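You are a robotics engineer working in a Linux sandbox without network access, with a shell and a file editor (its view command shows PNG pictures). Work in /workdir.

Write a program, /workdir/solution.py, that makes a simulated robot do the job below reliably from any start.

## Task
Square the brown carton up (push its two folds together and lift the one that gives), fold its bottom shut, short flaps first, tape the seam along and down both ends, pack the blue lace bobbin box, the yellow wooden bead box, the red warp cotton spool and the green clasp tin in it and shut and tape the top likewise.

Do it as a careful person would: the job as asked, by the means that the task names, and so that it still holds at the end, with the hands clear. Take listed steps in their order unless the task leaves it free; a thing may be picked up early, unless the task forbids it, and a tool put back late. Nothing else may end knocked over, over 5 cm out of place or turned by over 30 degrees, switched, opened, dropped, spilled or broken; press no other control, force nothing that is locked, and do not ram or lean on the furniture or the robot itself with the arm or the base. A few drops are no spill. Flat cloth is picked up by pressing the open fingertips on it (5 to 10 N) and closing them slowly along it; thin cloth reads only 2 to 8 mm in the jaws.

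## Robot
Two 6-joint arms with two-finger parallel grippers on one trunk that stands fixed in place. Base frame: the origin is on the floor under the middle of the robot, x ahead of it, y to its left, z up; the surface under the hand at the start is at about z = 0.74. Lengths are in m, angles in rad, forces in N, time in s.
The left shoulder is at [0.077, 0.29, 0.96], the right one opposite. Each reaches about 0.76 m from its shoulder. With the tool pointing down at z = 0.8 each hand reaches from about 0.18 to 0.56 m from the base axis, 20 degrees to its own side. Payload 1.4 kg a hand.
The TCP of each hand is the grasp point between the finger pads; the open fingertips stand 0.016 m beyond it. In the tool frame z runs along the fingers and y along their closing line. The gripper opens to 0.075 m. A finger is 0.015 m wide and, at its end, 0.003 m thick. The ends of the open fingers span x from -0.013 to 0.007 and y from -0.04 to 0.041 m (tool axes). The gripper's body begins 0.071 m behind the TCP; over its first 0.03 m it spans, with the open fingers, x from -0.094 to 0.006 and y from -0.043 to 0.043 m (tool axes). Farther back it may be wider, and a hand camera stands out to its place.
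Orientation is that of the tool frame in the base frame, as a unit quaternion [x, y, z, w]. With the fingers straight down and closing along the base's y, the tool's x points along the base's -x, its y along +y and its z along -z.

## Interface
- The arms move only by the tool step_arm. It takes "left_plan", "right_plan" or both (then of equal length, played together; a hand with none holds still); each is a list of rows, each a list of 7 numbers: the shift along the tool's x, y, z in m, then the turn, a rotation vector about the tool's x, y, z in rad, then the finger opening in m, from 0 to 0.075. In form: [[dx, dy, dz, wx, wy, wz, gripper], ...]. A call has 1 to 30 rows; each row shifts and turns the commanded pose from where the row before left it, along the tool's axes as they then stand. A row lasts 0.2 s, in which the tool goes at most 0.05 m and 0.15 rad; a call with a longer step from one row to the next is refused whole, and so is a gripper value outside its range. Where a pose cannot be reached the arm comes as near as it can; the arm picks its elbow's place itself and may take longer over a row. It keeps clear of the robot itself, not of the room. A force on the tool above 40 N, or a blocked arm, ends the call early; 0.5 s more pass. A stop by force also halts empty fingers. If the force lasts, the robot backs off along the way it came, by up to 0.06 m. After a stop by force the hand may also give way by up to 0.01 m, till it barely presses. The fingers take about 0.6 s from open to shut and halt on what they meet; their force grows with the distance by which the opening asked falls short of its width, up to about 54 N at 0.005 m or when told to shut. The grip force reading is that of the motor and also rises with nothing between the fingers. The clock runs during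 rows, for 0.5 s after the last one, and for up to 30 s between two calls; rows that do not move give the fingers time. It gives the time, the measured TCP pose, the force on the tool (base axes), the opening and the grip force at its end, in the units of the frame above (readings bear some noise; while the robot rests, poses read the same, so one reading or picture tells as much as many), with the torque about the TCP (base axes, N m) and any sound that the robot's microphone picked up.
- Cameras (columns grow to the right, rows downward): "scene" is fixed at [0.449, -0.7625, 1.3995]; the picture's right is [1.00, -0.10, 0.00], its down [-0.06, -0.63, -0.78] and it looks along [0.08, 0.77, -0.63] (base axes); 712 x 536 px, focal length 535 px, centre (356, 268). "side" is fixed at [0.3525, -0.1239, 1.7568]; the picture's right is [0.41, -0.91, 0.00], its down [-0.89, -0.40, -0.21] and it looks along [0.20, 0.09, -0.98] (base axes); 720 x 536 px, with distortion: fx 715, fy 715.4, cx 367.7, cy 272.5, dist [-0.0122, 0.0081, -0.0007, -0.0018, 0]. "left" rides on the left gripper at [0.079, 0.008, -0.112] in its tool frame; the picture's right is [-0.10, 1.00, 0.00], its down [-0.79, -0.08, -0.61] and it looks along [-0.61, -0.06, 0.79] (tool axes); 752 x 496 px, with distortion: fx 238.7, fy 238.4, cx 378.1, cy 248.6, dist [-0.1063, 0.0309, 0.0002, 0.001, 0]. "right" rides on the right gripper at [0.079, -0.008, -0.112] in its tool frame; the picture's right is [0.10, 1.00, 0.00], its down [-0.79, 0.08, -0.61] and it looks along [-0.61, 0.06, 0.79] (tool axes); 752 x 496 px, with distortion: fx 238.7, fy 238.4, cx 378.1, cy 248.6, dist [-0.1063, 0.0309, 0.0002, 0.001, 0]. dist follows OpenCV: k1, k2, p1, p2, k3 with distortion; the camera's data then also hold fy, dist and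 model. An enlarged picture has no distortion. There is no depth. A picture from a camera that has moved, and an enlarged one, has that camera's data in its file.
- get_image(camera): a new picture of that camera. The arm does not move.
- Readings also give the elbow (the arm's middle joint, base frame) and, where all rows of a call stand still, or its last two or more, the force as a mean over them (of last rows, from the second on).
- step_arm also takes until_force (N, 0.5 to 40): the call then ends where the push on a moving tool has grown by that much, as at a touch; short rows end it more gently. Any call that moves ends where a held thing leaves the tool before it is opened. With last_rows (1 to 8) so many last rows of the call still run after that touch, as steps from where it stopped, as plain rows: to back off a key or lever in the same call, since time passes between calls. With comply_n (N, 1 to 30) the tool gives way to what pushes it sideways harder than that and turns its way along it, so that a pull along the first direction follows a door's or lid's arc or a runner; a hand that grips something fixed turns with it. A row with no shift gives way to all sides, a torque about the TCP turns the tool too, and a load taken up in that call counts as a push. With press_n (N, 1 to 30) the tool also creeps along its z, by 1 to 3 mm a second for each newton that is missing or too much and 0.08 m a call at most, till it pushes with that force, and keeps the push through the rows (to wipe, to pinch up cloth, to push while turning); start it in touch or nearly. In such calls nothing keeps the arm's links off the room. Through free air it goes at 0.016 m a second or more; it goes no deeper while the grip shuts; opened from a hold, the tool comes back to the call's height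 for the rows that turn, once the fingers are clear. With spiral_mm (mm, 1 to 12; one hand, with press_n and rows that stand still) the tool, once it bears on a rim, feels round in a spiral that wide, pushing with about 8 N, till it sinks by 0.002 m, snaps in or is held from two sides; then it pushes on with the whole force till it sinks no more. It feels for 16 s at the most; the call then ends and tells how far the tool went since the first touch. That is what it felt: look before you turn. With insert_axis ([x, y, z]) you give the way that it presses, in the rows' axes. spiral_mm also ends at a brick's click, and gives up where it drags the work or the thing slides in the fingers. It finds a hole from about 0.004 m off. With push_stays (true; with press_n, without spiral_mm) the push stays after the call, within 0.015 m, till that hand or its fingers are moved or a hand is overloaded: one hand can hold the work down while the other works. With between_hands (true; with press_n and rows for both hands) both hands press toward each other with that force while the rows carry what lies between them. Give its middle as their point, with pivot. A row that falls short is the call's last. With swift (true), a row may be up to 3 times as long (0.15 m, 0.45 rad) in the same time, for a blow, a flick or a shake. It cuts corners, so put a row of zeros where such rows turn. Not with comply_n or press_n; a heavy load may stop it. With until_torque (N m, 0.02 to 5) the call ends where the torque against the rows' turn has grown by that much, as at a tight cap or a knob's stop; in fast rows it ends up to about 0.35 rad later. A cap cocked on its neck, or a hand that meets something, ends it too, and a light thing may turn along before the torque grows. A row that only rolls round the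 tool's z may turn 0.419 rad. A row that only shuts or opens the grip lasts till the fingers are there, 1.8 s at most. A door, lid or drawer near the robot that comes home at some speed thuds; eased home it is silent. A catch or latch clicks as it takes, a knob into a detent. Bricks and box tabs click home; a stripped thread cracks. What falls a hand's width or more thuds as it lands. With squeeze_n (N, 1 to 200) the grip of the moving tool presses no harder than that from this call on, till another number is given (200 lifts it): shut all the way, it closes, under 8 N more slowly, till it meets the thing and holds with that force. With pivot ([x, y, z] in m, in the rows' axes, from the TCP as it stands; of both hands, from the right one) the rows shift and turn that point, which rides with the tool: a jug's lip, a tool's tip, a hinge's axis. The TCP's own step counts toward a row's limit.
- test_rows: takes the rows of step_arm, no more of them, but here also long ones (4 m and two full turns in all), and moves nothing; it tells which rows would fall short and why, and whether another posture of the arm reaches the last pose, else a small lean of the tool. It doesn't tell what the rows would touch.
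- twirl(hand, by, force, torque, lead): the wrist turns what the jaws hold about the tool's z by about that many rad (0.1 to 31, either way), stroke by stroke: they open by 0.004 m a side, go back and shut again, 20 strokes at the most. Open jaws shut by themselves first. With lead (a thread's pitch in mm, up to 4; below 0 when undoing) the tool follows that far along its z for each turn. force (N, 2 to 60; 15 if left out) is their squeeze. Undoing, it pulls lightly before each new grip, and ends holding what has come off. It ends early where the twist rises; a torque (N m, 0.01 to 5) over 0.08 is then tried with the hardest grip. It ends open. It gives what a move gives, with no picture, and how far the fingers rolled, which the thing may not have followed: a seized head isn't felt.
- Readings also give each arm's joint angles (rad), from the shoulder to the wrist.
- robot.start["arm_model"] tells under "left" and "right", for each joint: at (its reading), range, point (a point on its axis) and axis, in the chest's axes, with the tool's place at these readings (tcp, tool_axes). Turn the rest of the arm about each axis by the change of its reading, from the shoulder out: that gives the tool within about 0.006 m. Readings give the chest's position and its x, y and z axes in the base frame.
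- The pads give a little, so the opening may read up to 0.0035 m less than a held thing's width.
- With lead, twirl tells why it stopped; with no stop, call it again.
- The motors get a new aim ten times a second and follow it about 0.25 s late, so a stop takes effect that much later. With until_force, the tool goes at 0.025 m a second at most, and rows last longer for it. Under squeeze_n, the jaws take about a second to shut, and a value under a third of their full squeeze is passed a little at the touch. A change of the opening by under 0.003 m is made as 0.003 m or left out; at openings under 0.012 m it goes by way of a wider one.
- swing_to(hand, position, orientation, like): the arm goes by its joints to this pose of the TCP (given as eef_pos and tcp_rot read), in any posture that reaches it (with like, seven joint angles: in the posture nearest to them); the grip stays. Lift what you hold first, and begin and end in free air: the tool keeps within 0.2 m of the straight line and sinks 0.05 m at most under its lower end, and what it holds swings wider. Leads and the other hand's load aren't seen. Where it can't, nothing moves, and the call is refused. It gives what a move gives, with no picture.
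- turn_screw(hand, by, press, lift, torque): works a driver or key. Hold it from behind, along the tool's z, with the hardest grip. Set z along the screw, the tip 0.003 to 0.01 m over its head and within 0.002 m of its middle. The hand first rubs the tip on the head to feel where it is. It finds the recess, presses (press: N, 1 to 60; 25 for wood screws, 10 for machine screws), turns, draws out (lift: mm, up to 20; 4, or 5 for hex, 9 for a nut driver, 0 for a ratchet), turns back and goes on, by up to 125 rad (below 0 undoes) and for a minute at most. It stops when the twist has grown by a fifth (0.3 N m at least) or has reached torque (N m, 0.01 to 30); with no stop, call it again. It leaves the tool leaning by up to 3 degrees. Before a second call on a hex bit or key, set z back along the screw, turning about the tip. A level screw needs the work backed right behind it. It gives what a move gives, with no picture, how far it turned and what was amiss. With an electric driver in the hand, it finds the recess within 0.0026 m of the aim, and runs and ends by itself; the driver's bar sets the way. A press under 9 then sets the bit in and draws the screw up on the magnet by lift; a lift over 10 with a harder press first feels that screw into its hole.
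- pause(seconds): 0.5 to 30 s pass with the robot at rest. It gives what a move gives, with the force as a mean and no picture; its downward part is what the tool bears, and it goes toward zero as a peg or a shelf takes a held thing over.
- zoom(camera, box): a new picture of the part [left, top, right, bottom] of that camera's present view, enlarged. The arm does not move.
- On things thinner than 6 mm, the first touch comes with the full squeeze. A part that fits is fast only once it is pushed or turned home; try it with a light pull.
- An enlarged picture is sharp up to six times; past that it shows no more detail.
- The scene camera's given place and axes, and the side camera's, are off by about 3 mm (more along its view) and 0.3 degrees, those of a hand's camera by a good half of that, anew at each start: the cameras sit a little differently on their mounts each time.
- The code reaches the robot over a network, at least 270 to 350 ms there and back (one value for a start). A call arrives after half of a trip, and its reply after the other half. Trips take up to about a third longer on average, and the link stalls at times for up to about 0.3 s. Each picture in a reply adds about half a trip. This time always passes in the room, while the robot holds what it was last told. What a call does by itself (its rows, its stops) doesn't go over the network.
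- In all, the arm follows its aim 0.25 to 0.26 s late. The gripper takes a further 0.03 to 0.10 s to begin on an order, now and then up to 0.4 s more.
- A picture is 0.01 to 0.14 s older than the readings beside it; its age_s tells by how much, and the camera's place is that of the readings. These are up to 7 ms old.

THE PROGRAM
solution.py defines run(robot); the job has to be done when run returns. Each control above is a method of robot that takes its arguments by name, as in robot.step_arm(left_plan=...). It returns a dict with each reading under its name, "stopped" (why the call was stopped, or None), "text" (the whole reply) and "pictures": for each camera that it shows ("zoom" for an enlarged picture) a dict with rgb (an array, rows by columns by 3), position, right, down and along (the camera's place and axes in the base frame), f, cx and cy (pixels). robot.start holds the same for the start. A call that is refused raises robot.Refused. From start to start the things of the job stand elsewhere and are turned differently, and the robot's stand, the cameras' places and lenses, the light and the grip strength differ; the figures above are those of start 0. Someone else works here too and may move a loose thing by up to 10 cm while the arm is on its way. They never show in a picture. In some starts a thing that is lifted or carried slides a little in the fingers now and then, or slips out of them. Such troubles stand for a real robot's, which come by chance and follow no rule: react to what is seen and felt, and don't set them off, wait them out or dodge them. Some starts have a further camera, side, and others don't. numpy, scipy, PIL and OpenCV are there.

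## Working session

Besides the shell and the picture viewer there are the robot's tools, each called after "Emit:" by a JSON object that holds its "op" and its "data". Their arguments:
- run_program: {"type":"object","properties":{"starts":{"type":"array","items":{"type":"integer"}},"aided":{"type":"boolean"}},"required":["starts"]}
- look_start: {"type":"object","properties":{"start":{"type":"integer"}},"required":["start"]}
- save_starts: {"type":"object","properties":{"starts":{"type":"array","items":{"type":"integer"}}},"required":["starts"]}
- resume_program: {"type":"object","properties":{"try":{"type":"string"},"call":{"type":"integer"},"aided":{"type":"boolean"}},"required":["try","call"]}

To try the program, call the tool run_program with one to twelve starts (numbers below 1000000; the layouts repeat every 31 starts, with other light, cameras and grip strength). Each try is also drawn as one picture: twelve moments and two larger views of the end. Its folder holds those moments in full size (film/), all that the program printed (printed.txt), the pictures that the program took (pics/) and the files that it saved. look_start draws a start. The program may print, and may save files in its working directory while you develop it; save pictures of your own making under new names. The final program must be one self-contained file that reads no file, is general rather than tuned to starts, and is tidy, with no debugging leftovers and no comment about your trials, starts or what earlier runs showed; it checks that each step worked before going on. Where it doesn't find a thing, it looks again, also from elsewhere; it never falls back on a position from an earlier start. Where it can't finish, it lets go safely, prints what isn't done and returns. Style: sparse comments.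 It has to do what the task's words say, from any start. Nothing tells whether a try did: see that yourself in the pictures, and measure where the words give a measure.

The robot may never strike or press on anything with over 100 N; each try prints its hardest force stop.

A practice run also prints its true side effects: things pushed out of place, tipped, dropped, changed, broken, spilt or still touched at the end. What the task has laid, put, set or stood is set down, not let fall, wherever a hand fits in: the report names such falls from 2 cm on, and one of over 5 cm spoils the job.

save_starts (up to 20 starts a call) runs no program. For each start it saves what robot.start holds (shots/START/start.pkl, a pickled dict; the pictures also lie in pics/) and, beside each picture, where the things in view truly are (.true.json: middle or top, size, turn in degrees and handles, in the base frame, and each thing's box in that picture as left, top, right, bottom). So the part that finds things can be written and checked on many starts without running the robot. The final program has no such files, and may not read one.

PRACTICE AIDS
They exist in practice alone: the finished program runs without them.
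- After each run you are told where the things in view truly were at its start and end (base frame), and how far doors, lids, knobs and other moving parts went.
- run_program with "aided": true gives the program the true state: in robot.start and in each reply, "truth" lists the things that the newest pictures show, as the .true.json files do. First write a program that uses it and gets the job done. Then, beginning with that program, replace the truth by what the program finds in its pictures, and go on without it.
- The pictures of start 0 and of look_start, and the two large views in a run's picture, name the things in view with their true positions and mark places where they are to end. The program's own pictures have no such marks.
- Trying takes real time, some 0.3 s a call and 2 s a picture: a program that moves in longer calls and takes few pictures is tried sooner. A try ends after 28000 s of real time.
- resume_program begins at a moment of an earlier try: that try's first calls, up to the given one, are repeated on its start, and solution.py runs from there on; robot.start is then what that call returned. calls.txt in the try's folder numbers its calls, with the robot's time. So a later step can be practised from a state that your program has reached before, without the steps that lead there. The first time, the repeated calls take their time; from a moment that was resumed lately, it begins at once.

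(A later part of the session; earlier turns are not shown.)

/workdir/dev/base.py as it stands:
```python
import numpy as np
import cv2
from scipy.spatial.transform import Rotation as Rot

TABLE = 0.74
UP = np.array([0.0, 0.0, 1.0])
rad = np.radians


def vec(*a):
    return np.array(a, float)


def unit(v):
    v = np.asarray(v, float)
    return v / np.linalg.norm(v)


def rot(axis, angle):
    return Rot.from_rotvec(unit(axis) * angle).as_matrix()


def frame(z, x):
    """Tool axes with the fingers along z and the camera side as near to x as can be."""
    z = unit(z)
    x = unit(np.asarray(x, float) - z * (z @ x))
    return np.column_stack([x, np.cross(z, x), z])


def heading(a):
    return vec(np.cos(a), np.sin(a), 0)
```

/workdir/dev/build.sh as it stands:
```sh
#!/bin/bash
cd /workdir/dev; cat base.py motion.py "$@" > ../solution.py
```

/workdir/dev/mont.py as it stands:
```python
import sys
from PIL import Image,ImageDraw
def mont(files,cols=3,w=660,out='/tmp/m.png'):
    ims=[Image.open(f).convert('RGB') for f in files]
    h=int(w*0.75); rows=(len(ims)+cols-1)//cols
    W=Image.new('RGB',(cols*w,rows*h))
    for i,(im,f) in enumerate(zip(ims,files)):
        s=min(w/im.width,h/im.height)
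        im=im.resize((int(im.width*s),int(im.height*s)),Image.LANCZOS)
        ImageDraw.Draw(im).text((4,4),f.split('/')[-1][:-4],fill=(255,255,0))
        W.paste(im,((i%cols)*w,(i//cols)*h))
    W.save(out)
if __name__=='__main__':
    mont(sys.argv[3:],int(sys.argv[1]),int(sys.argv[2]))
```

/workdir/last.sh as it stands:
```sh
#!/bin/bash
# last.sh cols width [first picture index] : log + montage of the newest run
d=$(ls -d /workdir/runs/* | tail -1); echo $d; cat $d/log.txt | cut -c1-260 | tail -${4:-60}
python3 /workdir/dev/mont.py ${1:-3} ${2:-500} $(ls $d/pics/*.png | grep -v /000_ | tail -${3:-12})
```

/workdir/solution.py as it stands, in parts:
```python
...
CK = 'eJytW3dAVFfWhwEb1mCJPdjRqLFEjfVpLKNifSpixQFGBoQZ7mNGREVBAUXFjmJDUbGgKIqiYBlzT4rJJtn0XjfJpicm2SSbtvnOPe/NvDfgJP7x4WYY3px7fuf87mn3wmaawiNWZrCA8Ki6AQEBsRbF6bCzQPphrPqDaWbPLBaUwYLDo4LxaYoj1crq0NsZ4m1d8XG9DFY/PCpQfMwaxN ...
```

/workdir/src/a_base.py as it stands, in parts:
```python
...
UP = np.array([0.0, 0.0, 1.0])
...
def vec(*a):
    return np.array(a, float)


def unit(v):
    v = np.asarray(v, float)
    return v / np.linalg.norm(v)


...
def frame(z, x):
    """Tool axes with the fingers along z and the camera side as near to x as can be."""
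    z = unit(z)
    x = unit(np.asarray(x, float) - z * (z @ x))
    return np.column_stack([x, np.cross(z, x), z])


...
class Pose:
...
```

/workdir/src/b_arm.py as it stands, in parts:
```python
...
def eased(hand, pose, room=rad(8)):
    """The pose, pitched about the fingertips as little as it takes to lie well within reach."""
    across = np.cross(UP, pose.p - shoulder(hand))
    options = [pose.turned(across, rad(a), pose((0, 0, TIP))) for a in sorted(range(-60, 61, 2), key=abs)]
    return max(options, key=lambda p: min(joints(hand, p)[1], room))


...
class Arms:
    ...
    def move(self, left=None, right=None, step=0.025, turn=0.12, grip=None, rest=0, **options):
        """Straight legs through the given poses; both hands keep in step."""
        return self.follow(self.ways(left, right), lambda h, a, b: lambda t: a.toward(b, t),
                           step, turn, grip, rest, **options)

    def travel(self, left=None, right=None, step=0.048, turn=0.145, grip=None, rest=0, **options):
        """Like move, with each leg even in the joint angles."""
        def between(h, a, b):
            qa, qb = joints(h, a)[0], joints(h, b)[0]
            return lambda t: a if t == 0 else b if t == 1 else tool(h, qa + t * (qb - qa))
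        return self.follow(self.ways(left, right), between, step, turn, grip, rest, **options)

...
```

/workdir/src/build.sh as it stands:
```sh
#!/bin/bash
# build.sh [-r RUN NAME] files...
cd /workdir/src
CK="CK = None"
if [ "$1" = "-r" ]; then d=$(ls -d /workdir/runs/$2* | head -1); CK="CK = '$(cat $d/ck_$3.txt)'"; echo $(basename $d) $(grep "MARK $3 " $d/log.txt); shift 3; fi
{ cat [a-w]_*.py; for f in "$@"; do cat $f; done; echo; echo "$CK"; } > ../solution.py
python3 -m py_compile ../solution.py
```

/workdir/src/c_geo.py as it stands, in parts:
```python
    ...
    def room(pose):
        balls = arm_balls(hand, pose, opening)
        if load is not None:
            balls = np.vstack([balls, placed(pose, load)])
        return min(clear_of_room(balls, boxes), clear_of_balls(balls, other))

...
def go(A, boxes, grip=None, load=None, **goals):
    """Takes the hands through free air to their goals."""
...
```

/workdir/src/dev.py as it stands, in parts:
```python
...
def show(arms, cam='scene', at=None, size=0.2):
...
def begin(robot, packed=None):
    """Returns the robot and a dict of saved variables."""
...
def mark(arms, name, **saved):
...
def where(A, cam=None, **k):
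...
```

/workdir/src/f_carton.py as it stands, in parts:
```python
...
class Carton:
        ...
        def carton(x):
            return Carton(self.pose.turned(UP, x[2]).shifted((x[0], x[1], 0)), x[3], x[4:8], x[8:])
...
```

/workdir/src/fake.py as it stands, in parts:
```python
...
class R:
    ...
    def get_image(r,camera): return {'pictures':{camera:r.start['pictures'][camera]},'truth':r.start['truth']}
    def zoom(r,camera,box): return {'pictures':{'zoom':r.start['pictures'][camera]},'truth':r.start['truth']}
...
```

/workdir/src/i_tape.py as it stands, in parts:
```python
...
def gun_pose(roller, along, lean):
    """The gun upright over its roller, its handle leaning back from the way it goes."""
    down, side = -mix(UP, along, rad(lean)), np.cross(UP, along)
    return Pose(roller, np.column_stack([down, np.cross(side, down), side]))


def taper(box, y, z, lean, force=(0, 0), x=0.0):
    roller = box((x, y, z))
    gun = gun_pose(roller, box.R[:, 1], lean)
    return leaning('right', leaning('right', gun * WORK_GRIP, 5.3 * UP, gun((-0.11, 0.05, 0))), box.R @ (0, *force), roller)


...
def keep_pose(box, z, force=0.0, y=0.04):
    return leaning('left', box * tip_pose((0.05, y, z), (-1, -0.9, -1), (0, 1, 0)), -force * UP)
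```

View /tmp/m.png

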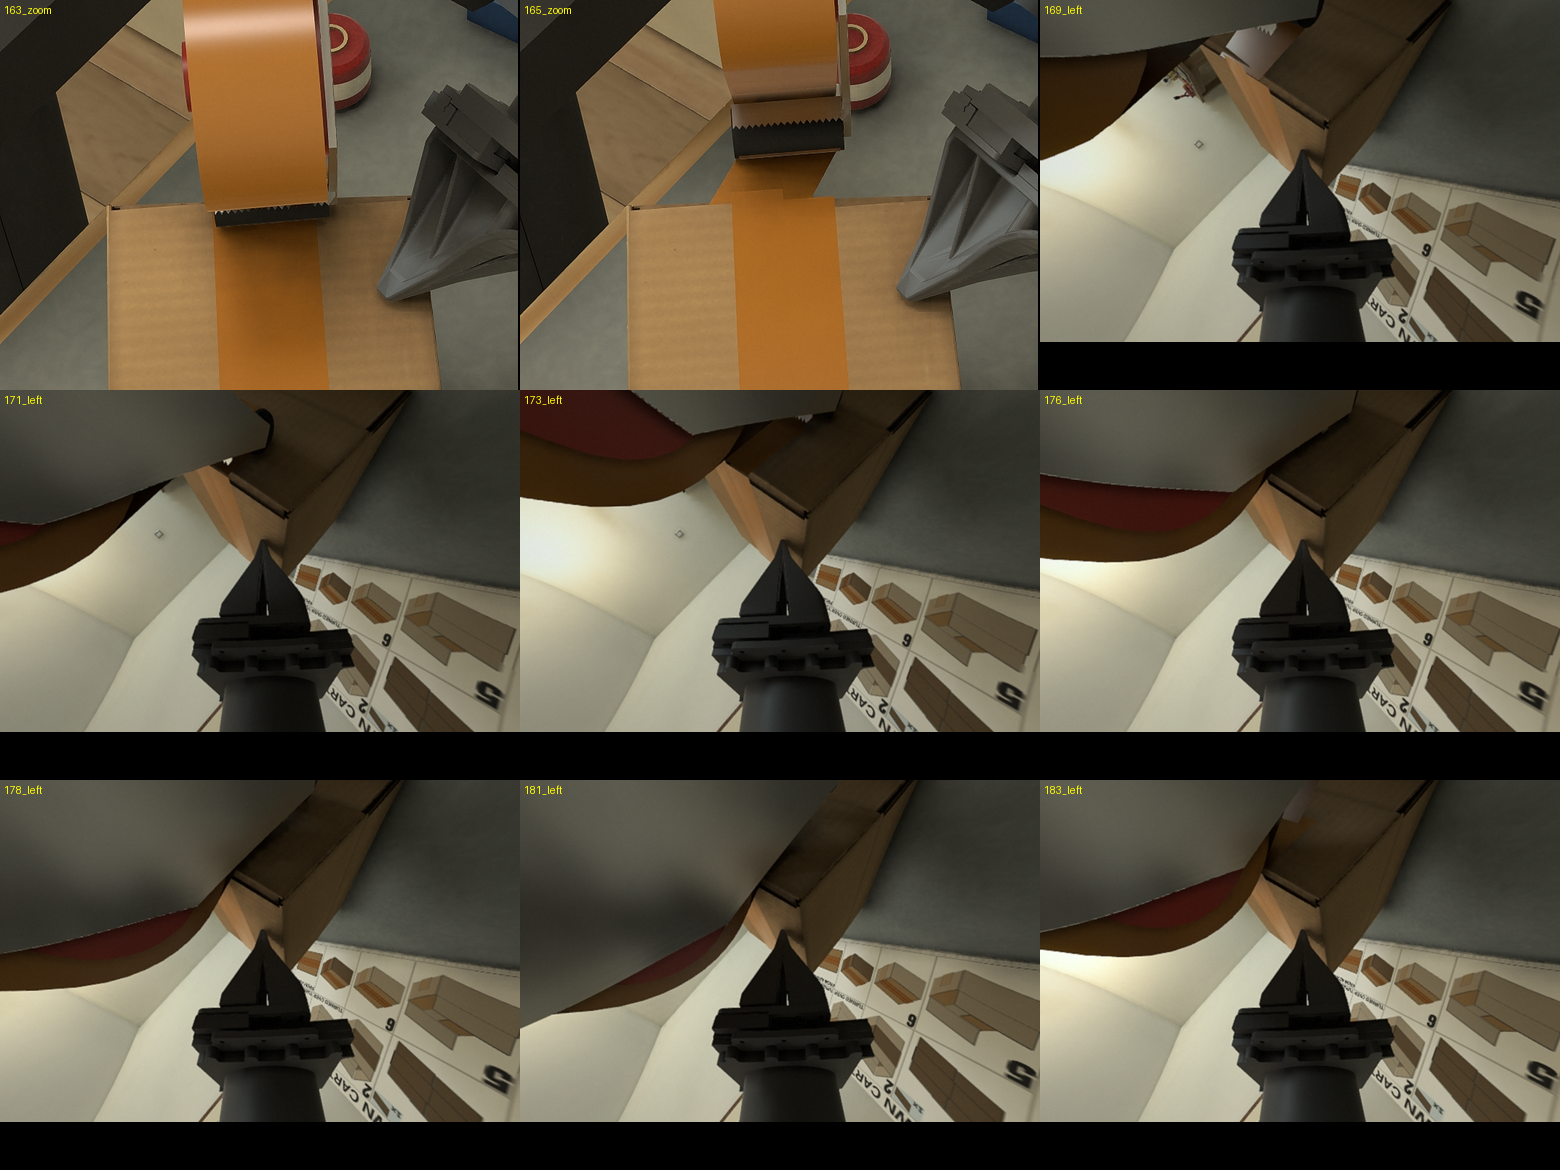

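```bash
cd /workdir/src; cat > x_t.py <<'EOF'
def bladed(B, y, z, lean, force=(0, 0)):
    d = gun_pose((0, 0, 0), vec(0, 1, 0), lean)((-0.013, 0.03, 0))
    return taper(B, y - d[1], z - d[2], lean, force)

def run(robot):
    A, S = begin(robot, CK)
    B = A.carton.pose
    A.move(right=[taper(B, 0.13, -0.02, 60)], step=0.008)
    A.move(right=[taper(B, 0.113, -0.02, 60), taper(B, 0.113, -0.02, 60, (-3, 0))], step=0.008)
    A.move(right=taper(B, 0.113, -0.04, 60, (-3, -0.5)), step=0.008)
    where(A)
    A.move(right=taper(B, 0.122, -0.045, 60), step=0.008)
    A.move(right=bladed(B, 0.113, -0.045, 55), step=0.008)
    where(A, 'left')
    mark(A, 'down')
    for lean in 40, 30, 20, 10:
        A.move(right=bladed(B, 0.113, -0.045, lean), step=0.008)
        where(A)
    A.move(right=bladed(B, 0.125, -0.048, 10), step=0.008)
    where(A)
    A.move(right=bladed(B, 0.15, -0.05, 10), step=0.008)
    where(A, 'left')
    A.move(left=[keep_pose(B, 0.005), keep_pose(B, 0.04)], step=0.012)
    target = B((0, 0.12, -0.05))
    z = unit(B.R @ (-1, -0.3, -0.6))
    go(A, room(A), left=eased('left', Pose(target - 0.13 * z + 0.02 * UP, frame(z, UP))), grip={'left': 0.075})
    A.robot.get_image(camera='left')
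    show(A, 'side', at=target, size=0.12)
    show(A, 'right')
    mark(A, 'cut')
EOF
./build.sh -r 051_start24 edge dev.py x_t.py && python3 fake.py 24
```

```text
051_start24 == MARK edge call 132
== MARK down call 139
== MARK cut call 152
#152 t28 r [324 -1 1050] e[-0 -0 0|-0 -0 0] F[0 -1 -0] o0.0 ['']
```

Emit:
{"op": "resume_program", "data": {"try": "051_start24", "call": 132, "aided": true}}

```text
start 24: the program ran to its end; ended at 296 s after 20 calls; force stops 0; side effects: tape gun is still touched; picture: runs/052_start24/film.png
truly, at the start (base frame, m): brown carton middle [0.395, -0.1, 0.741], turned -90.0 degrees; blue lace bobbin box middle [0.352, 0.221, 0.754], turned -176.0 degrees; brown carton inside top [0.35, -0.1, 0.813], turned -90.0 degrees; yellow wooden bead box middle [0.601, 0.135, 0.758], turned -154.0 degrees; red warp cotton spool middle [0.259, 0.109, 0.761], turned -59.0 degrees; green clasp tin middle [0.489, 0.201, 0.757], turned -168.0 degrees; brown carton left bottom flap middle [0.313, -0.07, 0.747], turned to 0.0 degrees (shut 90.0, open 0.0); brown carton front bottom flap middle [0.31, -0.1, 0.741], turned to 0.0 degrees (shut 90.0, open 0.0); brown carton left wall middle [0.395, -0.07, 0.747], turned to 2.0 degrees (shut 90.0, open 0.0); brown carton back bottom flap middle [0.309, -0.24, 0.75], turned to 0.0 degrees (shut 90.0, open 0.0); brown carton back wall middle [0.395, -0.24, 0.75], turned to 178.0 degrees (shut 90.0, open 0.0); brown carton left top flap middle [0.477, -0.07, 0.747], turned to 0.0 degrees (shut 90.0, open 0.0); brown carton front top flap middle [0.48, -0.1, 0.741], turned to 0.0 degrees (shut 90.0, open 0.0); brown carton back top flap middle [0.48, -0.24, 0.75],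 turned to 0.0 degrees (shut 90.0, open 0.0); red tape gun middle [0.414, -0.486, 0.769], turned 10.0 degrees; door lever middle [0.089, 0.522, 1.021], turned to -0.0 degrees (shut 0.0, open 40.0)
truly, at the end (base frame, m): brown carton middle [0.369, -0.194, 0.86], turned -49.0 degrees; blue lace bobbin box middle [0.352, 0.221, 0.754], turned -176.0 degrees; brown carton inside top [0.424, -0.147, 0.905], turned -49.0 degrees; yellow wooden bead box middle [0.601, 0.135, 0.758], turned -154.0 degrees; red warp cotton spool middle [0.259, 0.109, 0.761], turned -59.0 degrees; green clasp tin middle [0.489, 0.201, 0.757], turned -168.0 degrees; red tape gun middle [0.33, -0.031, 0.991], turned -50.0 degrees; brown carton left wall middle [0.359, -0.072, 0.86], turned to 87.3 degrees (shut 90.0, open 0.0); brown carton left bottom flap middle [0.381, -0.1, 0.904], turned to 94.4 degrees (shut 90.0, open 0.0); brown carton back bottom flap middle [0.455, -0.128, 0.91], turned to 90.4 degrees (shut 90.0, open 0.0); brown carton back wall middle [0.482, -0.105, 0.86], turned to 92.7 degrees (shut 90.0, open 0.0); brown carton left top flap middle [0.359, -0.072, 0.778], turned to 0.0 degrees (shut 90.0, open 0.0); brown carton front bottom flap middle [0.396, -0.17, 0.91], turned to 90.4 degrees (shut 90.0, open 0.0); brown carton back top flap middle [0.482, -0.105, 0.775], turned to 0.7 degrees (shut 90.0, open 0.0); brown carton right bottom flap middle [0.47, -0.198, 0.904], turned to 95.3 degrees (shut 90.0, open 0.0); brown carton front top flap middle [0.37, -0.193, 0.775], turned to 1.3 degrees (shut 90.0, open 0.0)
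truly, parts that move: brown carton left bottom flap turns from 90 (shut) to 0 (open) degrees: 0 at the start, 0 to 94.4 on the way, 94.4 at the end; brown carton front bottom flap turns from 90 (shut) to 0 (open) degrees: 0 at the start, 0 to 90.4 on the way, 90.4 at the end; brown carton left wall turns from 90 (shut) to 0 (open) degrees: 2 at the start, 2 to 87.3 on the way, 87.3 at the end; brown carton back bottom flap turns from 90 (shut) to 0 (open) degrees: 0 at the start, 0 to 90.5 on the way, 90.4 at the end; brown carton back wall turns from 90 (shut) to 0 (open) degrees: 178 at the start, 92.7 to 178 on the way, 92.7 at the end; brown carton left top flap turns from 90 (shut) to 0 (open) degrees: 0 at the start, 0 to 0 on the way, 0 at the end; brown carton front top flap turns from 90 (shut) to 0 (open) degrees: 0 at the start, 0 to 1.3 on the way, 1.3 at the end; brown carton back top flap turns from 90 (shut) to 0 (open) degrees: 0 at the start, 0 to 1.8 on the way, 0.7 at the end
```

```bash
cd /workdir; rm -f /tmp/m.png; ./last.sh 2 760 4 60
```

```text
/workdir/runs/052_start24
#133 t268 r [252 70 1017] e[-2 5 -6|2 2 1] F[1 -0 -3] o21.8 
#134 t270 r [262 58 1017] e[-5 16 -8|7 3 3] F[-2 2 -6] o21.8 ['heard: rip']
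#135 t272 r [263 59 998] e[-5 16 -6|6 3 3] F[-3 2 -2] o21.8 
   roller [  1. 114. -35.] lean 60 side 0 yaw 0
#136 t273 r [257 64 992] e[-2 5 -6|1 2 1] F[-1 -4 -5] o21.8 
#137 t275 r [267 54 972] e[-2 4 -7|1 1 1] F[-0 6 -5] o21.8 
   PIC138 bb=90 bt=1 bw=93 fb=90 lb=94 lt=0 lw=87 rb=95 rw=87 carton[0.37, -0.193, 0.86] -49.0 90 pe gun[0.295, 0.011, 0.959] -50.0 90
   roller [ -0. 116. -71.] lean 56 side -0 yaw 0 true-est centre [ 1. -1. -0.]
#139 t276 r [267 54 972] e[-2 4 -7|1 1 1] F[-0 3 -5] o21.8 
== MARK down call 139
#140 t278 r [288 29 1004] e[-4 1 -9|-0 2 1] F[0 0 -7] o21.8 
   roller [ -1. 122. -70.] lean 41 side -0 yaw 1
#141 t280 r [304 12 1023] e[-5 1 -9|-1 2 1] F[0 1 -5] o21.8 
   roller [  3. 130. -67.] lean 31 side 1 yaw 0
#142 t282 r [322 -4 1039] e[-6 5 -8|0 2 1] F[-1 3 -4] o21.8 
   roller [ 10. 144. -61.] lean 19 side 2 yaw -1
#143 t284 r [342 -22 1053] e[-7 7 -4|1 2 1] F[-3 3 -2] o21.8 
   roller [ 18. 154. -50.] lean 8 side 3 yaw -1
#144 t285 r [335 -18 1048] e[-6 2 -5|0 2 1] F[-2 -1 -3] o21.8 
   roller [ 13. 159. -55.] lean 9 side 2 yaw -0
#145 t287 r [318 -4 1038] e[-6 -3 -12|-2 2 1] F[-2 -3 -5] o21.8 
   PIC146 bb=90 bt=1 bw=93 fb=90 lb=94 lt=0 lw=87 rb=95 rw=87 carton[0.37, -0.193, 0.86] -49.0 90 pe gun[0.33, -0.031, 0.991] -50.0 90
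   roller [  3. 176. -65.] lean 10 side 1 yaw -0 true-est centre [-2. -2. -3.]
#147 t289 l [440 -68 958] e[-1 0 -1|-0 1 -0] F[-1 0 -3] o0.0 
#148 t293 l [408 42 946] e[-0 -1 2|-1 -1 -0] F[-6 -1 1] o74.9 
   PIC150 bb=90 bt=1 bw=93 fb=90 ft=1 lb=94 lt=0 lw=87 rb=95 carton[0.369, -0.194, 0.86] -49.0 90 pe gun[0.33, -0.031, 0.991] -50.0 90
   PIC151 bb=90 bt=1 bw=93 fb=90 ft=1 lb=94 lt=0 lw=87 rb=95 carton[0.369, -0.194, 0.86] -49.0 90 pe gun[0.33, -0.031, 0.991] -50.0 90
#152 t296 r [317 -4 1038] e[-6 -3 -12|-2 2 1] F[-0 -1 -5] o21.8 
== MARK cut call 152
```

View /tmp/m.png

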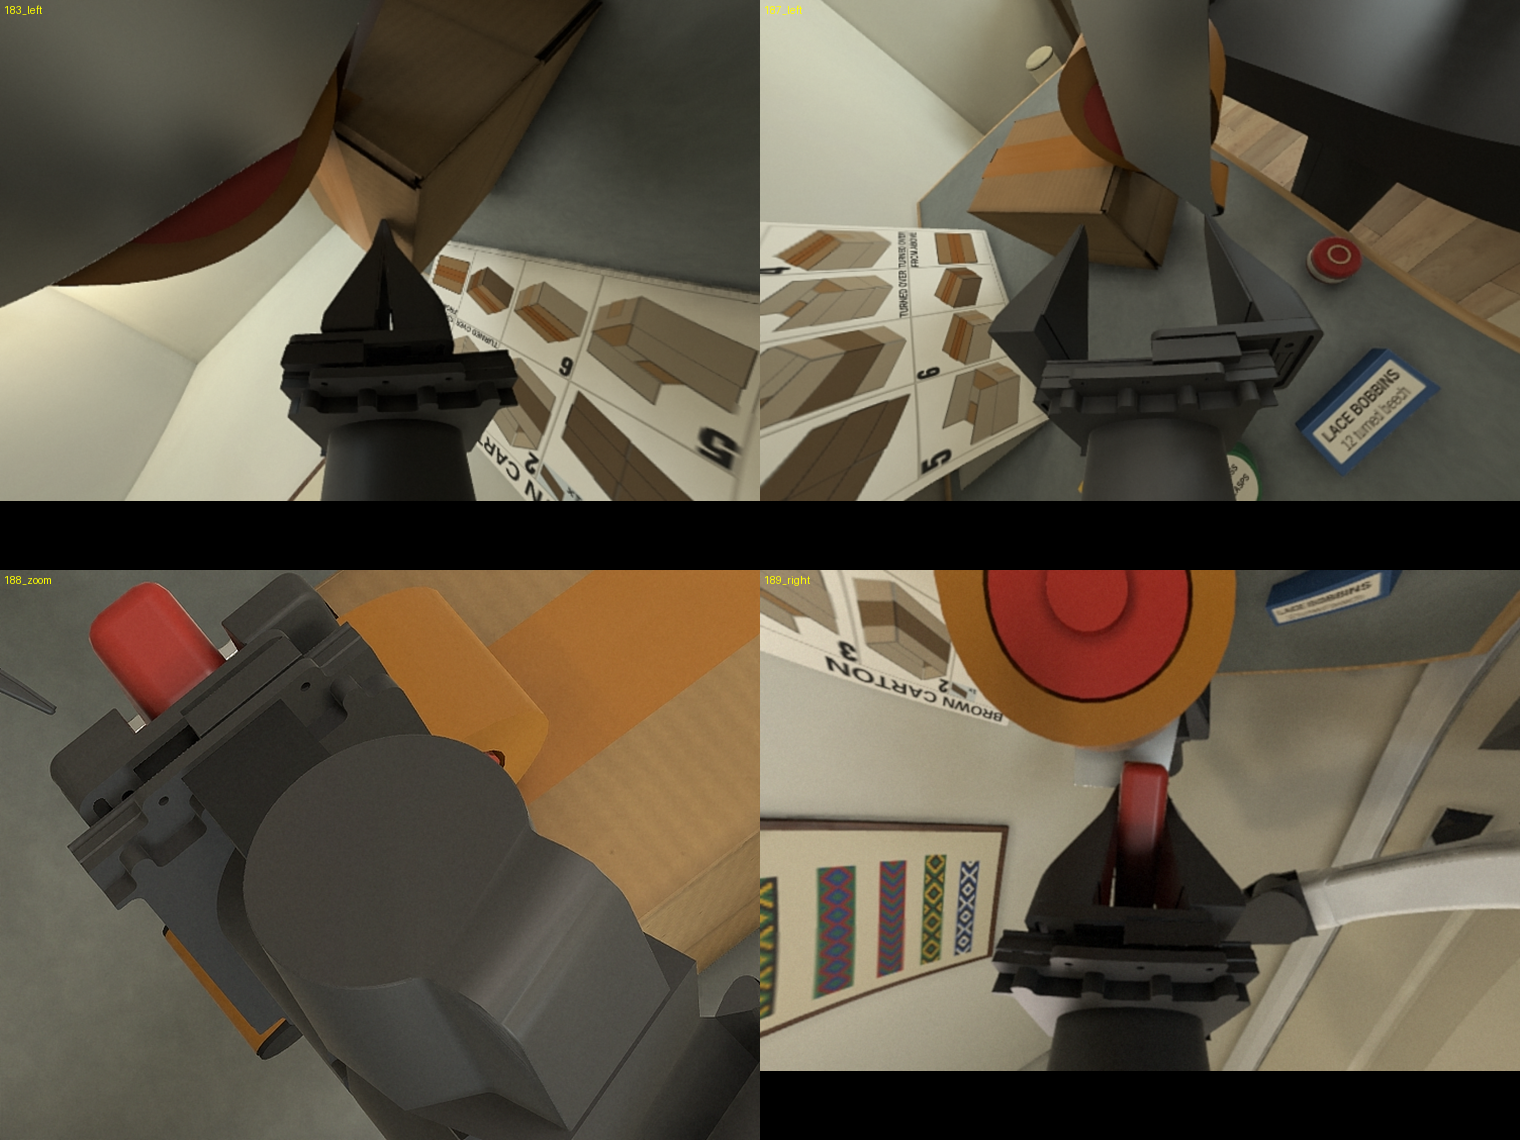

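```bash
cd /workdir/src; cat > x_t.py <<'EOF'
def run(robot):
    A, S = begin(robot, CK)
    B = A.carton.pose
    target = B((0, 0.12, -0.05))
    z = unit(B.R @ (-0.8, -0.6, -0.4))
    A.travel(left=eased('left', Pose(target - 0.17 * z - 0.02 * UP, frame(z, UP))))
    A.robot.zoom(camera='left', box=[200, 30, 560, 270])
    A.move(right=taper(B, 0.18, 0.0, 20), step=0.015)
    A.robot.zoom(camera='left', box=[200, 30, 560, 270])
    A.move(right=taper(B, 0.15, 0.06, 20), step=0.015)
    A.robot.zoom(camera='left', box=[200, 30, 560, 270])
    show(A, 'scene', at=B((0, 0.1, 0.03)), size=0.12)
    mark(A, 'cut')
EOF
./build.sh -r 052_start24 cut dev.py x_t.py && python3 fake.py 24
```

```text
052_start24 == MARK cut call 152
== MARK cut call 160
#160 t6 r [319 -0 1174] e[-0 0 -0|-0 0 0] F[0 -1 -0] o0.0 ['']
```

Emit:
{"op": "resume_program", "data": {"try": "052_start24", "call": 152}}

```text
start 24: the program ran to its end; ended at 305 s after 8 calls; force stops 0; side effects: tape gun is still touched; picture: runs/053_start24/film.png
truly, at the start (base frame, m): brown carton middle [0.395, -0.1, 0.741], turned -90.0 degrees; blue lace bobbin box middle [0.352, 0.221, 0.754], turned -176.0 degrees; brown carton inside top [0.35, -0.1, 0.813], turned -90.0 degrees; yellow wooden bead box middle [0.601, 0.135, 0.758], turned -154.0 degrees; red warp cotton spool middle [0.259, 0.109, 0.761], turned -59.0 degrees; green clasp tin middle [0.489, 0.201, 0.757], turned -168.0 degrees; brown carton left bottom flap middle [0.313, -0.07, 0.747], turned to 0.0 degrees (shut 90.0, open 0.0); brown carton front bottom flap middle [0.31, -0.1, 0.741], turned to 0.0 degrees (shut 90.0, open 0.0); brown carton left wall middle [0.395, -0.07, 0.747], turned to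 2.0 degrees (shut 90.0, open 0.0); brown carton back bottom flap middle [0.309, -0.24, 0.75], turned to 0.0 degrees (shut 90.0, open 0.0); brown carton back wall middle [0.395, -0.24, 0.75], turned to 178.0 degrees (shut 90.0, open 0.0); brown carton left top flap middle [0.477, -0.07, 0.747], turned to 0.0 degrees (shut 90.0, open 0.0); brown carton front top flap middle [0.48, -0.1, 0.741], turned to 0.0 degrees (shut 90.0, open 0.0); brown carton back top flap middle [0.48, -0.24, 0.75], turned to 0.0 degrees (shut 90.0, open 0.0); red tape gun middle [0.414, -0.486, 0.769], turned 10.0 degrees; door lever middle [0.089, 0.522, 1.021], turned to -0.0 degrees (shut 0.0, open 40.0)
truly, at the end (base frame, m): brown carton middle [0.369, -0.194, 0.86], turned -49.0 degrees; blue lace bobbin box middle [0.352, 0.221, 0.754], turned -176.0 degrees; brown carton inside top [0.424, -0.147, 0.905], turned -49.0 degrees; yellow wooden bead box middle [0.601, 0.135, 0.758], turned -154.0 degrees; red warp cotton spool middle [0.259, 0.109, 0.761], turned -59.0 degrees; green clasp tin middle [0.489, 0.201, 0.757], turned -168.0 degrees; red tape gun middle [0.328, -0.032, 1.121], turned -51.0 degrees; brown carton left wall middle [0.359, -0.072, 0.86], turned to 87.3 degrees (shut 90.0, open 0.0); brown carton left bottom flap middle [0.381, -0.1, 0.904], turned to 94.4 degrees (shut 90.0, open 0.0); brown carton left top flap middle [0.359, -0.072, 0.778], turned to 0.0 degrees (shut 90.0, open 0.0); brown carton back wall middle [0.482, -0.105, 0.86], turned to 92.7 degrees (shut 90.0, open 0.0); brown carton back bottom flap middle [0.455, -0.128, 0.91], turned to 90.4 degrees (shut 90.0, open 0.0); brown carton back top flap middle [0.482, -0.105, 0.775], turned to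 0.7 degrees (shut 90.0, open 0.0); brown carton front bottom flap middle [0.396, -0.17, 0.91], turned to 90.4 degrees (shut 90.0, open 0.0); brown carton right bottom flap middle [0.47, -0.198, 0.904], turned to 95.3 degrees (shut 90.0, open 0.0); brown carton front top flap middle [0.37, -0.193, 0.775], turned to 1.3 degrees (shut 90.0, open 0.0)
truly, parts that move: brown carton left bottom flap turns from 90 (shut) to 0 (open) degrees: 0 at the start, 0 to 94.4 on the way, 94.4 at the end; brown carton front bottom flap turns from 90 (shut) to 0 (open) degrees: 0 at the start, 0 to 90.4 on the way, 90.4 at the end; brown carton left wall turns from 90 (shut) to 0 (open) degrees: 2 at the start, 2 to 87.3 on the way, 87.3 at the end; brown carton back bottom flap turns from 90 (shut) to 0 (open) degrees: 0 at the start, 0 to 90.5 on the way, 90.4 at the end; brown carton back wall turns from 90 (shut) to 0 (open) degrees: 178 at the start, 92.7 to 178 on the way, 92.7 at the end; brown carton left top flap turns from 90 (shut) to 0 (open) degrees: 0 at the start, 0 to 0 on the way, 0 at the end; brown carton front top flap turns from 90 (shut) to 0 (open) degrees: 0 at the start, 0 to 1.3 on the way, 1.3 at the end; brown carton back top flap turns from 90 (shut) to 0 (open) degrees: 0 at the start, 0 to 1.3 on the way, 0.7 at the end
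```

```bash
cd /workdir; rm -f /tmp/m.png; ./last.sh 2 760 4 60
```

```text
/workdir/runs/053_start24
#153 t298 l [382 101 901] e[-2 0 -2|0 -0 -0] F[3 2 -2] o74.9 
#155 t300 r [293 22 1102] e[-6 -1 -11|-1 2 1] F[-1 -3 -7] o21.8 
#157 t302 r [313 -1 1162] e[-5 -1 -12|-1 2 -0] F[-2 -2 -7] o21.8 
   PIC159 
#160 t305 r [314 -1 1162] e[-5 -1 -12|-1 2 -0] F[-2 -1 -6] o21.8 
== MARK cut call 160
```

View /tmp/m.png

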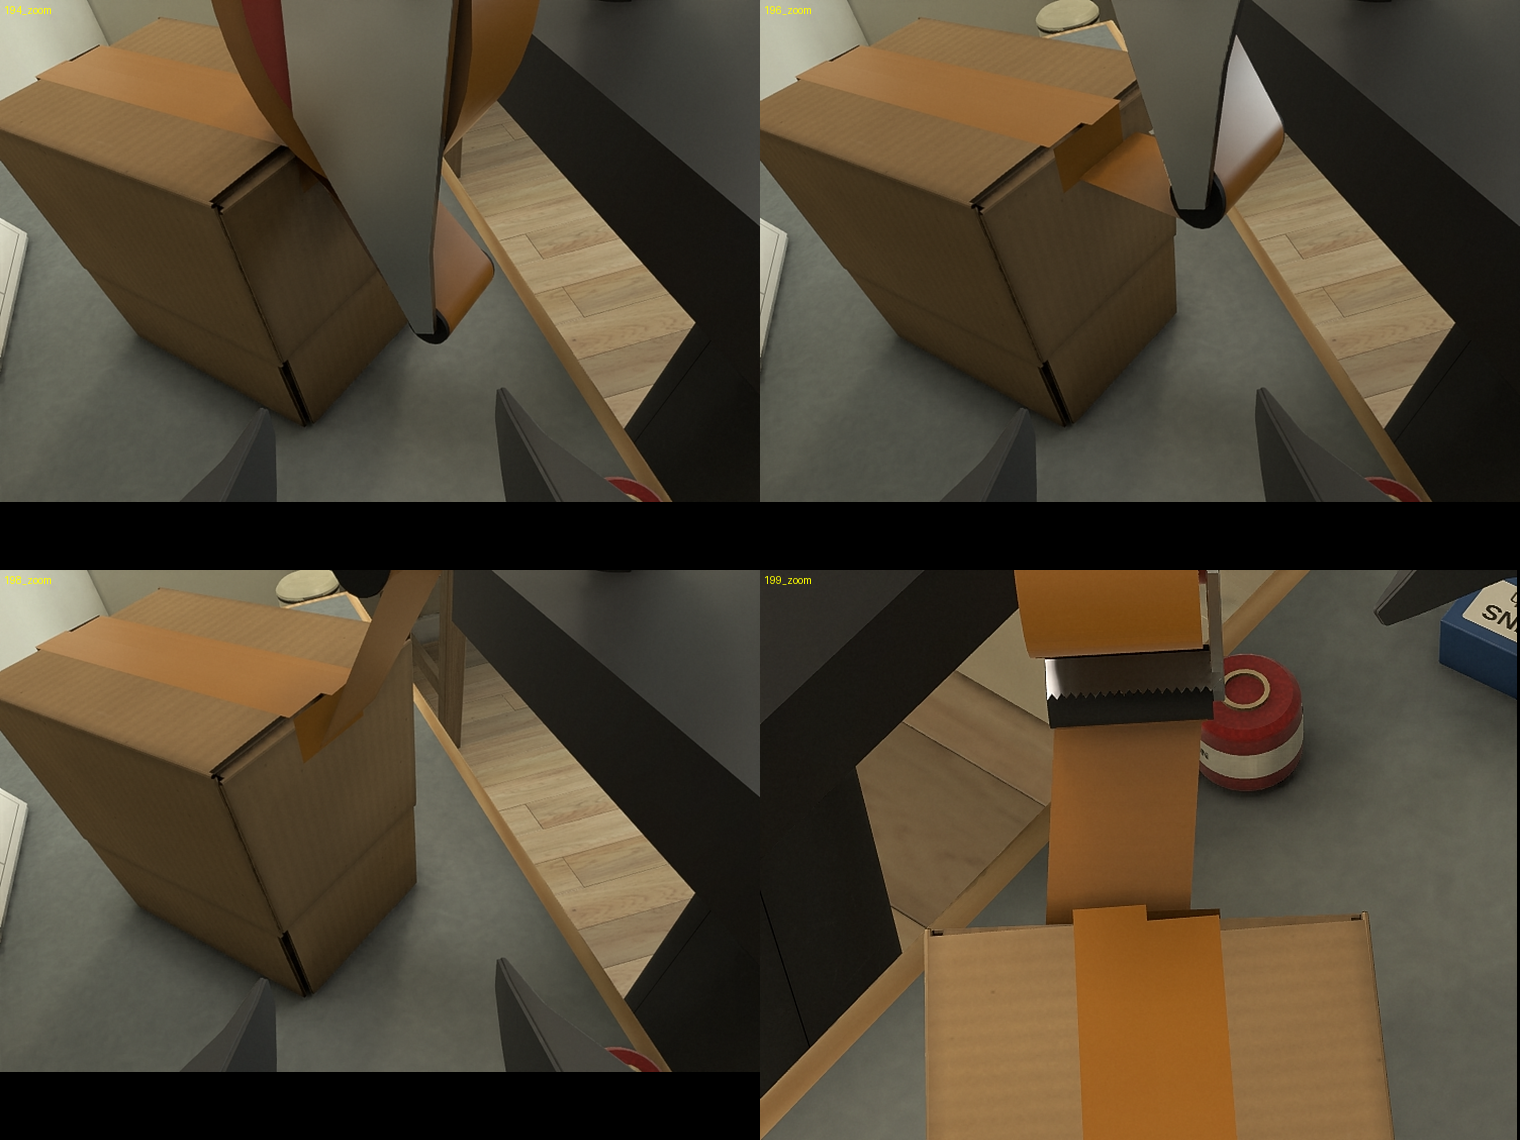

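```bash
cd /workdir/src; cat > x_t.py <<'EOF'
def bladed(B, y, z, lean, force=(0, 0)):
    d = gun_pose((0, 0, 0), vec(0, 1, 0), lean)((-0.013, 0.03, 0))
    return taper(B, y - d[1], z - d[2], lean, force)

def run(robot):
    A, S = begin(robot, CK)
    B = A.carton.pose
    A.move(right=[taper(B, 0.13, -0.015, 60)], step=0.008)
    A.move(right=[taper(B, 0.113, -0.015, 60), taper(B, 0.113, -0.015, 60, (-3, 0))], step=0.008)
    A.move(right=taper(B, 0.113, -0.06, 60, (-3, -0.5)), step=0.008)
    where(A)
    mark(A, 'down')
    for lean in 50, 43, 36, 30, 22:
        A.move(right=bladed(B, 0.1, -0.03, lean, (-3, 0)) if lean < 44 else taper(B, 0.113, -0.06, lean, (-3, 0)), step=0.008)
        where(A)
    A.move(right=bladed(B, 0.1, -0.04, 22, (-3, -1)), step=0.008)
    where(A, 'left')
    A.move(right=taper(B, 0.16, -0.06, 30), step=0.008)
    A.move(right=taper(B, 0.15, 0.04, 20), step=0.015)
    show(A, 'scene', at=B((0, 0.1, 0.03)), size=0.12)
    show(A, 'left')
    mark(A, 'cut')
EOF
./build.sh -r 051_start24 edge dev.py x_t.py && python3 fake.py 24
```

```text
051_start24 == MARK edge call 132
== MARK down call 135
== MARK cut call 147
#147 t22 r [319 0 1154] e[0 0 0|0 -0 -0] F[0 -1 -0] o0.0 ['']
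```

Emit:
{"op": "resume_program", "data": {"try": "051_start24", "call": 132, "aided": true}}

```text
start 24: the program ran to its end; ended at 290 s after 15 calls; force stops 0; side effects: carton back bottom is still touched; tape gun is still touched; picture: runs/054_start24/film.png
truly, at the start (base frame, m): brown carton middle [0.395, -0.1, 0.741], turned -90.0 degrees; blue lace bobbin box middle [0.352, 0.221, 0.754], turned -176.0 degrees; brown carton inside top [0.35, -0.1, 0.813], turned -90.0 degrees; yellow wooden bead box middle [0.601, 0.135, 0.758], turned -154.0 degrees; red warp cotton spool middle [0.259, 0.109, 0.761], turned -59.0 degrees; green clasp tin middle [0.489, 0.201, 0.757], turned -168.0 degrees; brown carton left bottom flap middle [0.313, -0.07, 0.747], turned to 0.0 degrees (shut 90.0, open 0.0); brown carton front bottom flap middle [0.31, -0.1, 0.741], turned to 0.0 degrees (shut 90.0, open 0.0); brown carton left wall middle [0.395, -0.07, 0.747], turned to 2.0 degrees (shut 90.0, open 0.0); brown carton back bottom flap middle [0.309, -0.24, 0.75], turned to 0.0 degrees (shut 90.0, open 0.0); brown carton back wall middle [0.395, -0.24, 0.75], turned to 178.0 degrees (shut 90.0, open 0.0); brown carton left top flap middle [0.477, -0.07, 0.747], turned to 0.0 degrees (shut 90.0, open 0.0); brown carton front top flap middle [0.48, -0.1, 0.741], turned to 0.0 degrees (shut 90.0, open 0.0); brown carton back top flap middle [0.48, -0.24, 0.75], turned to 0.0 degrees (shut 90.0, open 0.0); red tape gun middle [0.414, -0.486, 0.769], turned 10.0 degrees; door lever middle [0.089, 0.522, 1.021], turned to -0.0 degrees (shut 0.0, open 40.0)
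truly, at the end (base frame, m): brown carton middle [0.374, -0.196, 0.86], turned -48.0 degrees; blue lace bobbin box middle [0.352, 0.221, 0.754], turned -176.0 degrees; brown carton inside top [0.427, -0.148, 0.905], turned -48.0 degrees; yellow wooden bead box middle [0.601, 0.135, 0.758], turned -154.0 degrees; red warp cotton spool middle [0.259, 0.109, 0.761], turned -59.0 degrees; green clasp tin middle [0.489, 0.201, 0.757], turned -168.0 degrees; brown carton back bottom flap middle [0.457, -0.128, 0.91], turned to 90.5 degrees (shut 90.0, open 0.0); brown carton left bottom flap middle [0.383, -0.102, 0.904], turned to 94.4 degrees (shut 90.0, open 0.0); red tape gun middle [0.328, -0.031, 1.101], turned -51.0 degrees; brown carton back wall middle [0.484, -0.105, 0.86], turned to 92.7 degrees (shut 90.0, open 0.0); brown carton left wall middle [0.36, -0.075, 0.86], turned to 87.3 degrees (shut 90.0, open 0.0); brown carton front bottom flap middle [0.4, -0.172, 0.91], turned to 90.4 degrees (shut 90.0, open 0.0); brown carton right bottom flap middle [0.474, -0.198, 0.904], turned to 95.3 degrees (shut 90.0, open 0.0); brown carton back top flap middle [0.484, -0.105, 0.775], turned to 0.4 degrees (shut 90.0, open 0.0); brown carton left top flap middle [0.36, -0.075, 0.778], turned to 0.0 degrees (shut 90.0, open 0.0); brown carton right wall middle [0.497, -0.226, 0.86], turned to 87.3 degrees (shut 90.0, open 0.0)
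truly, parts that move: brown carton left bottom flap turns from 90 (shut) to 0 (open) degrees: 0 at the start, 0 to 94.4 on the way, 94.4 at the end; brown carton front bottom flap turns from 90 (shut) to 0 (open) degrees: 0 at the start, 0 to 90.4 on the way, 90.4 at the end; brown carton left wall turns from 90 (shut) to 0 (open) degrees: 2 at the start, 2 to 87.3 on the way, 87.3 at the end; brown carton back bottom flap turns from 90 (shut) to 0 (open) degrees: 0 at the start, 0 to 90.5 on the way, 90.5 at the end; brown carton back wall turns from 90 (shut) to 0 (open) degrees: 178 at the start, 92.7 to 178 on the way, 92.7 at the end; brown carton left top flap turns from 90 (shut) to 0 (open) degrees: 0 at the start, 0 to 0 on the way, 0 at the end; brown carton front top flap turns from 90 (shut) to 0 (open) degrees: 0 at the start, 0 to 0 on the way, 0 at the end; brown carton back top flap turns from 90 (shut) to 0 (open) degrees: 0 at the start, 0 to 1.3 on the way, 0.4 at the end
```

```bash
cd /workdir; rm -f /tmp/m.png; ./last.sh 3 520 3 60
```

```text
/workdir/runs/054_start24
#133 t268 r [252 70 1022] e[-2 5 -7|2 2 1] F[1 -0 -3] o21.8 
#134 t270 r [263 59 1023] e[-5 16 -7|7 3 3] F[-2 2 -3] o21.8 ['heard: rip']
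#135 t272 r [263 59 978] e[-5 16 -6|6 3 3] F[-3 5 -4] o21.8 ['heard: rip']
   roller [  2. 114. -56.] lean 60 side 0 yaw 0
== MARK down call 135
#136 t274 r [279 42 1002] e[-6 18 -7|7 3 3] F[-2 4 -6] o21.8 
   roller [  4. 114. -55.] lean 50 side 0 yaw 1
#137 t276 r [292 28 1017] e[-7 18 -7|7 3 3] F[-4 4 -6] o21.8 
   roller [  5. 114. -55.] lean 43 side 1 yaw 0
#138 t277 r [304 13 1028] e[-7 15 -9|5 3 2] F[-2 4 -6] o21.8 ['heard: snap']
   roller [  4. 112. -53.] lean 37 side 0 yaw 0
#139 t278 r [314 1 1039] e[-9 14 -9|4 3 2] F[-3 4 -5] o21.8 
   roller [  5. 115. -51.] lean 31 side 1 yaw 0
#140 t280 r [330 -15 1055] e[-9 13 -5|4 3 2] F[-2 3 -5] o21.8 
   roller [ 10. 118. -43.] lean 23 side 2 yaw 0
#141 t281 r [331 -12 1050] e[-7 16 3|6 2 2] F[-5 2 0] o21.8 
   PIC142 bb=90 bt=0 bw=93 fb=90 lb=94 lt=0 lw=87 rb=95 rw=87 carton[0.374, -0.196, 0.86] -48.0 90 pe gun[0.348, -0.04, 1.012] -43.0 93
   roller [ 17. 121. -48.] lean 23 side 3 yaw 0 true-est centre [-1.  2.  0.]
#143 t285 r [285 32 1033] e[-5 1 -10|-1 2 1] F[0 -4 -6] o21.8 
#144 t287 r [313 -0 1142] e[-6 -0 -13|-2 2 0] F[1 2 -6] o21.8 
   PIC145 bb=90 bt=0 bw=93 fb=90 lb=94 lt=0 lw=87 rb=95 rw=87 carton[0.374, -0.196, 0.86] -48.0 90 pe gun[0.328, -0.031, 1.101] -51.0 89
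   PIC146 bb=90 bt=0 bw=93 fb=90 lb=94 lt=0 lw=87 rb=95 rw=87 carton[0.374, -0.196, 0.86] -48.0 90 pe gun[0.328, -0.031, 1.101] -51.0 89
#147 t290 r [313 -0 1142] e[-6 -1 -12|-2 2 0] F[-0 -0 -6] o21.8 
== MARK cut call 147
```

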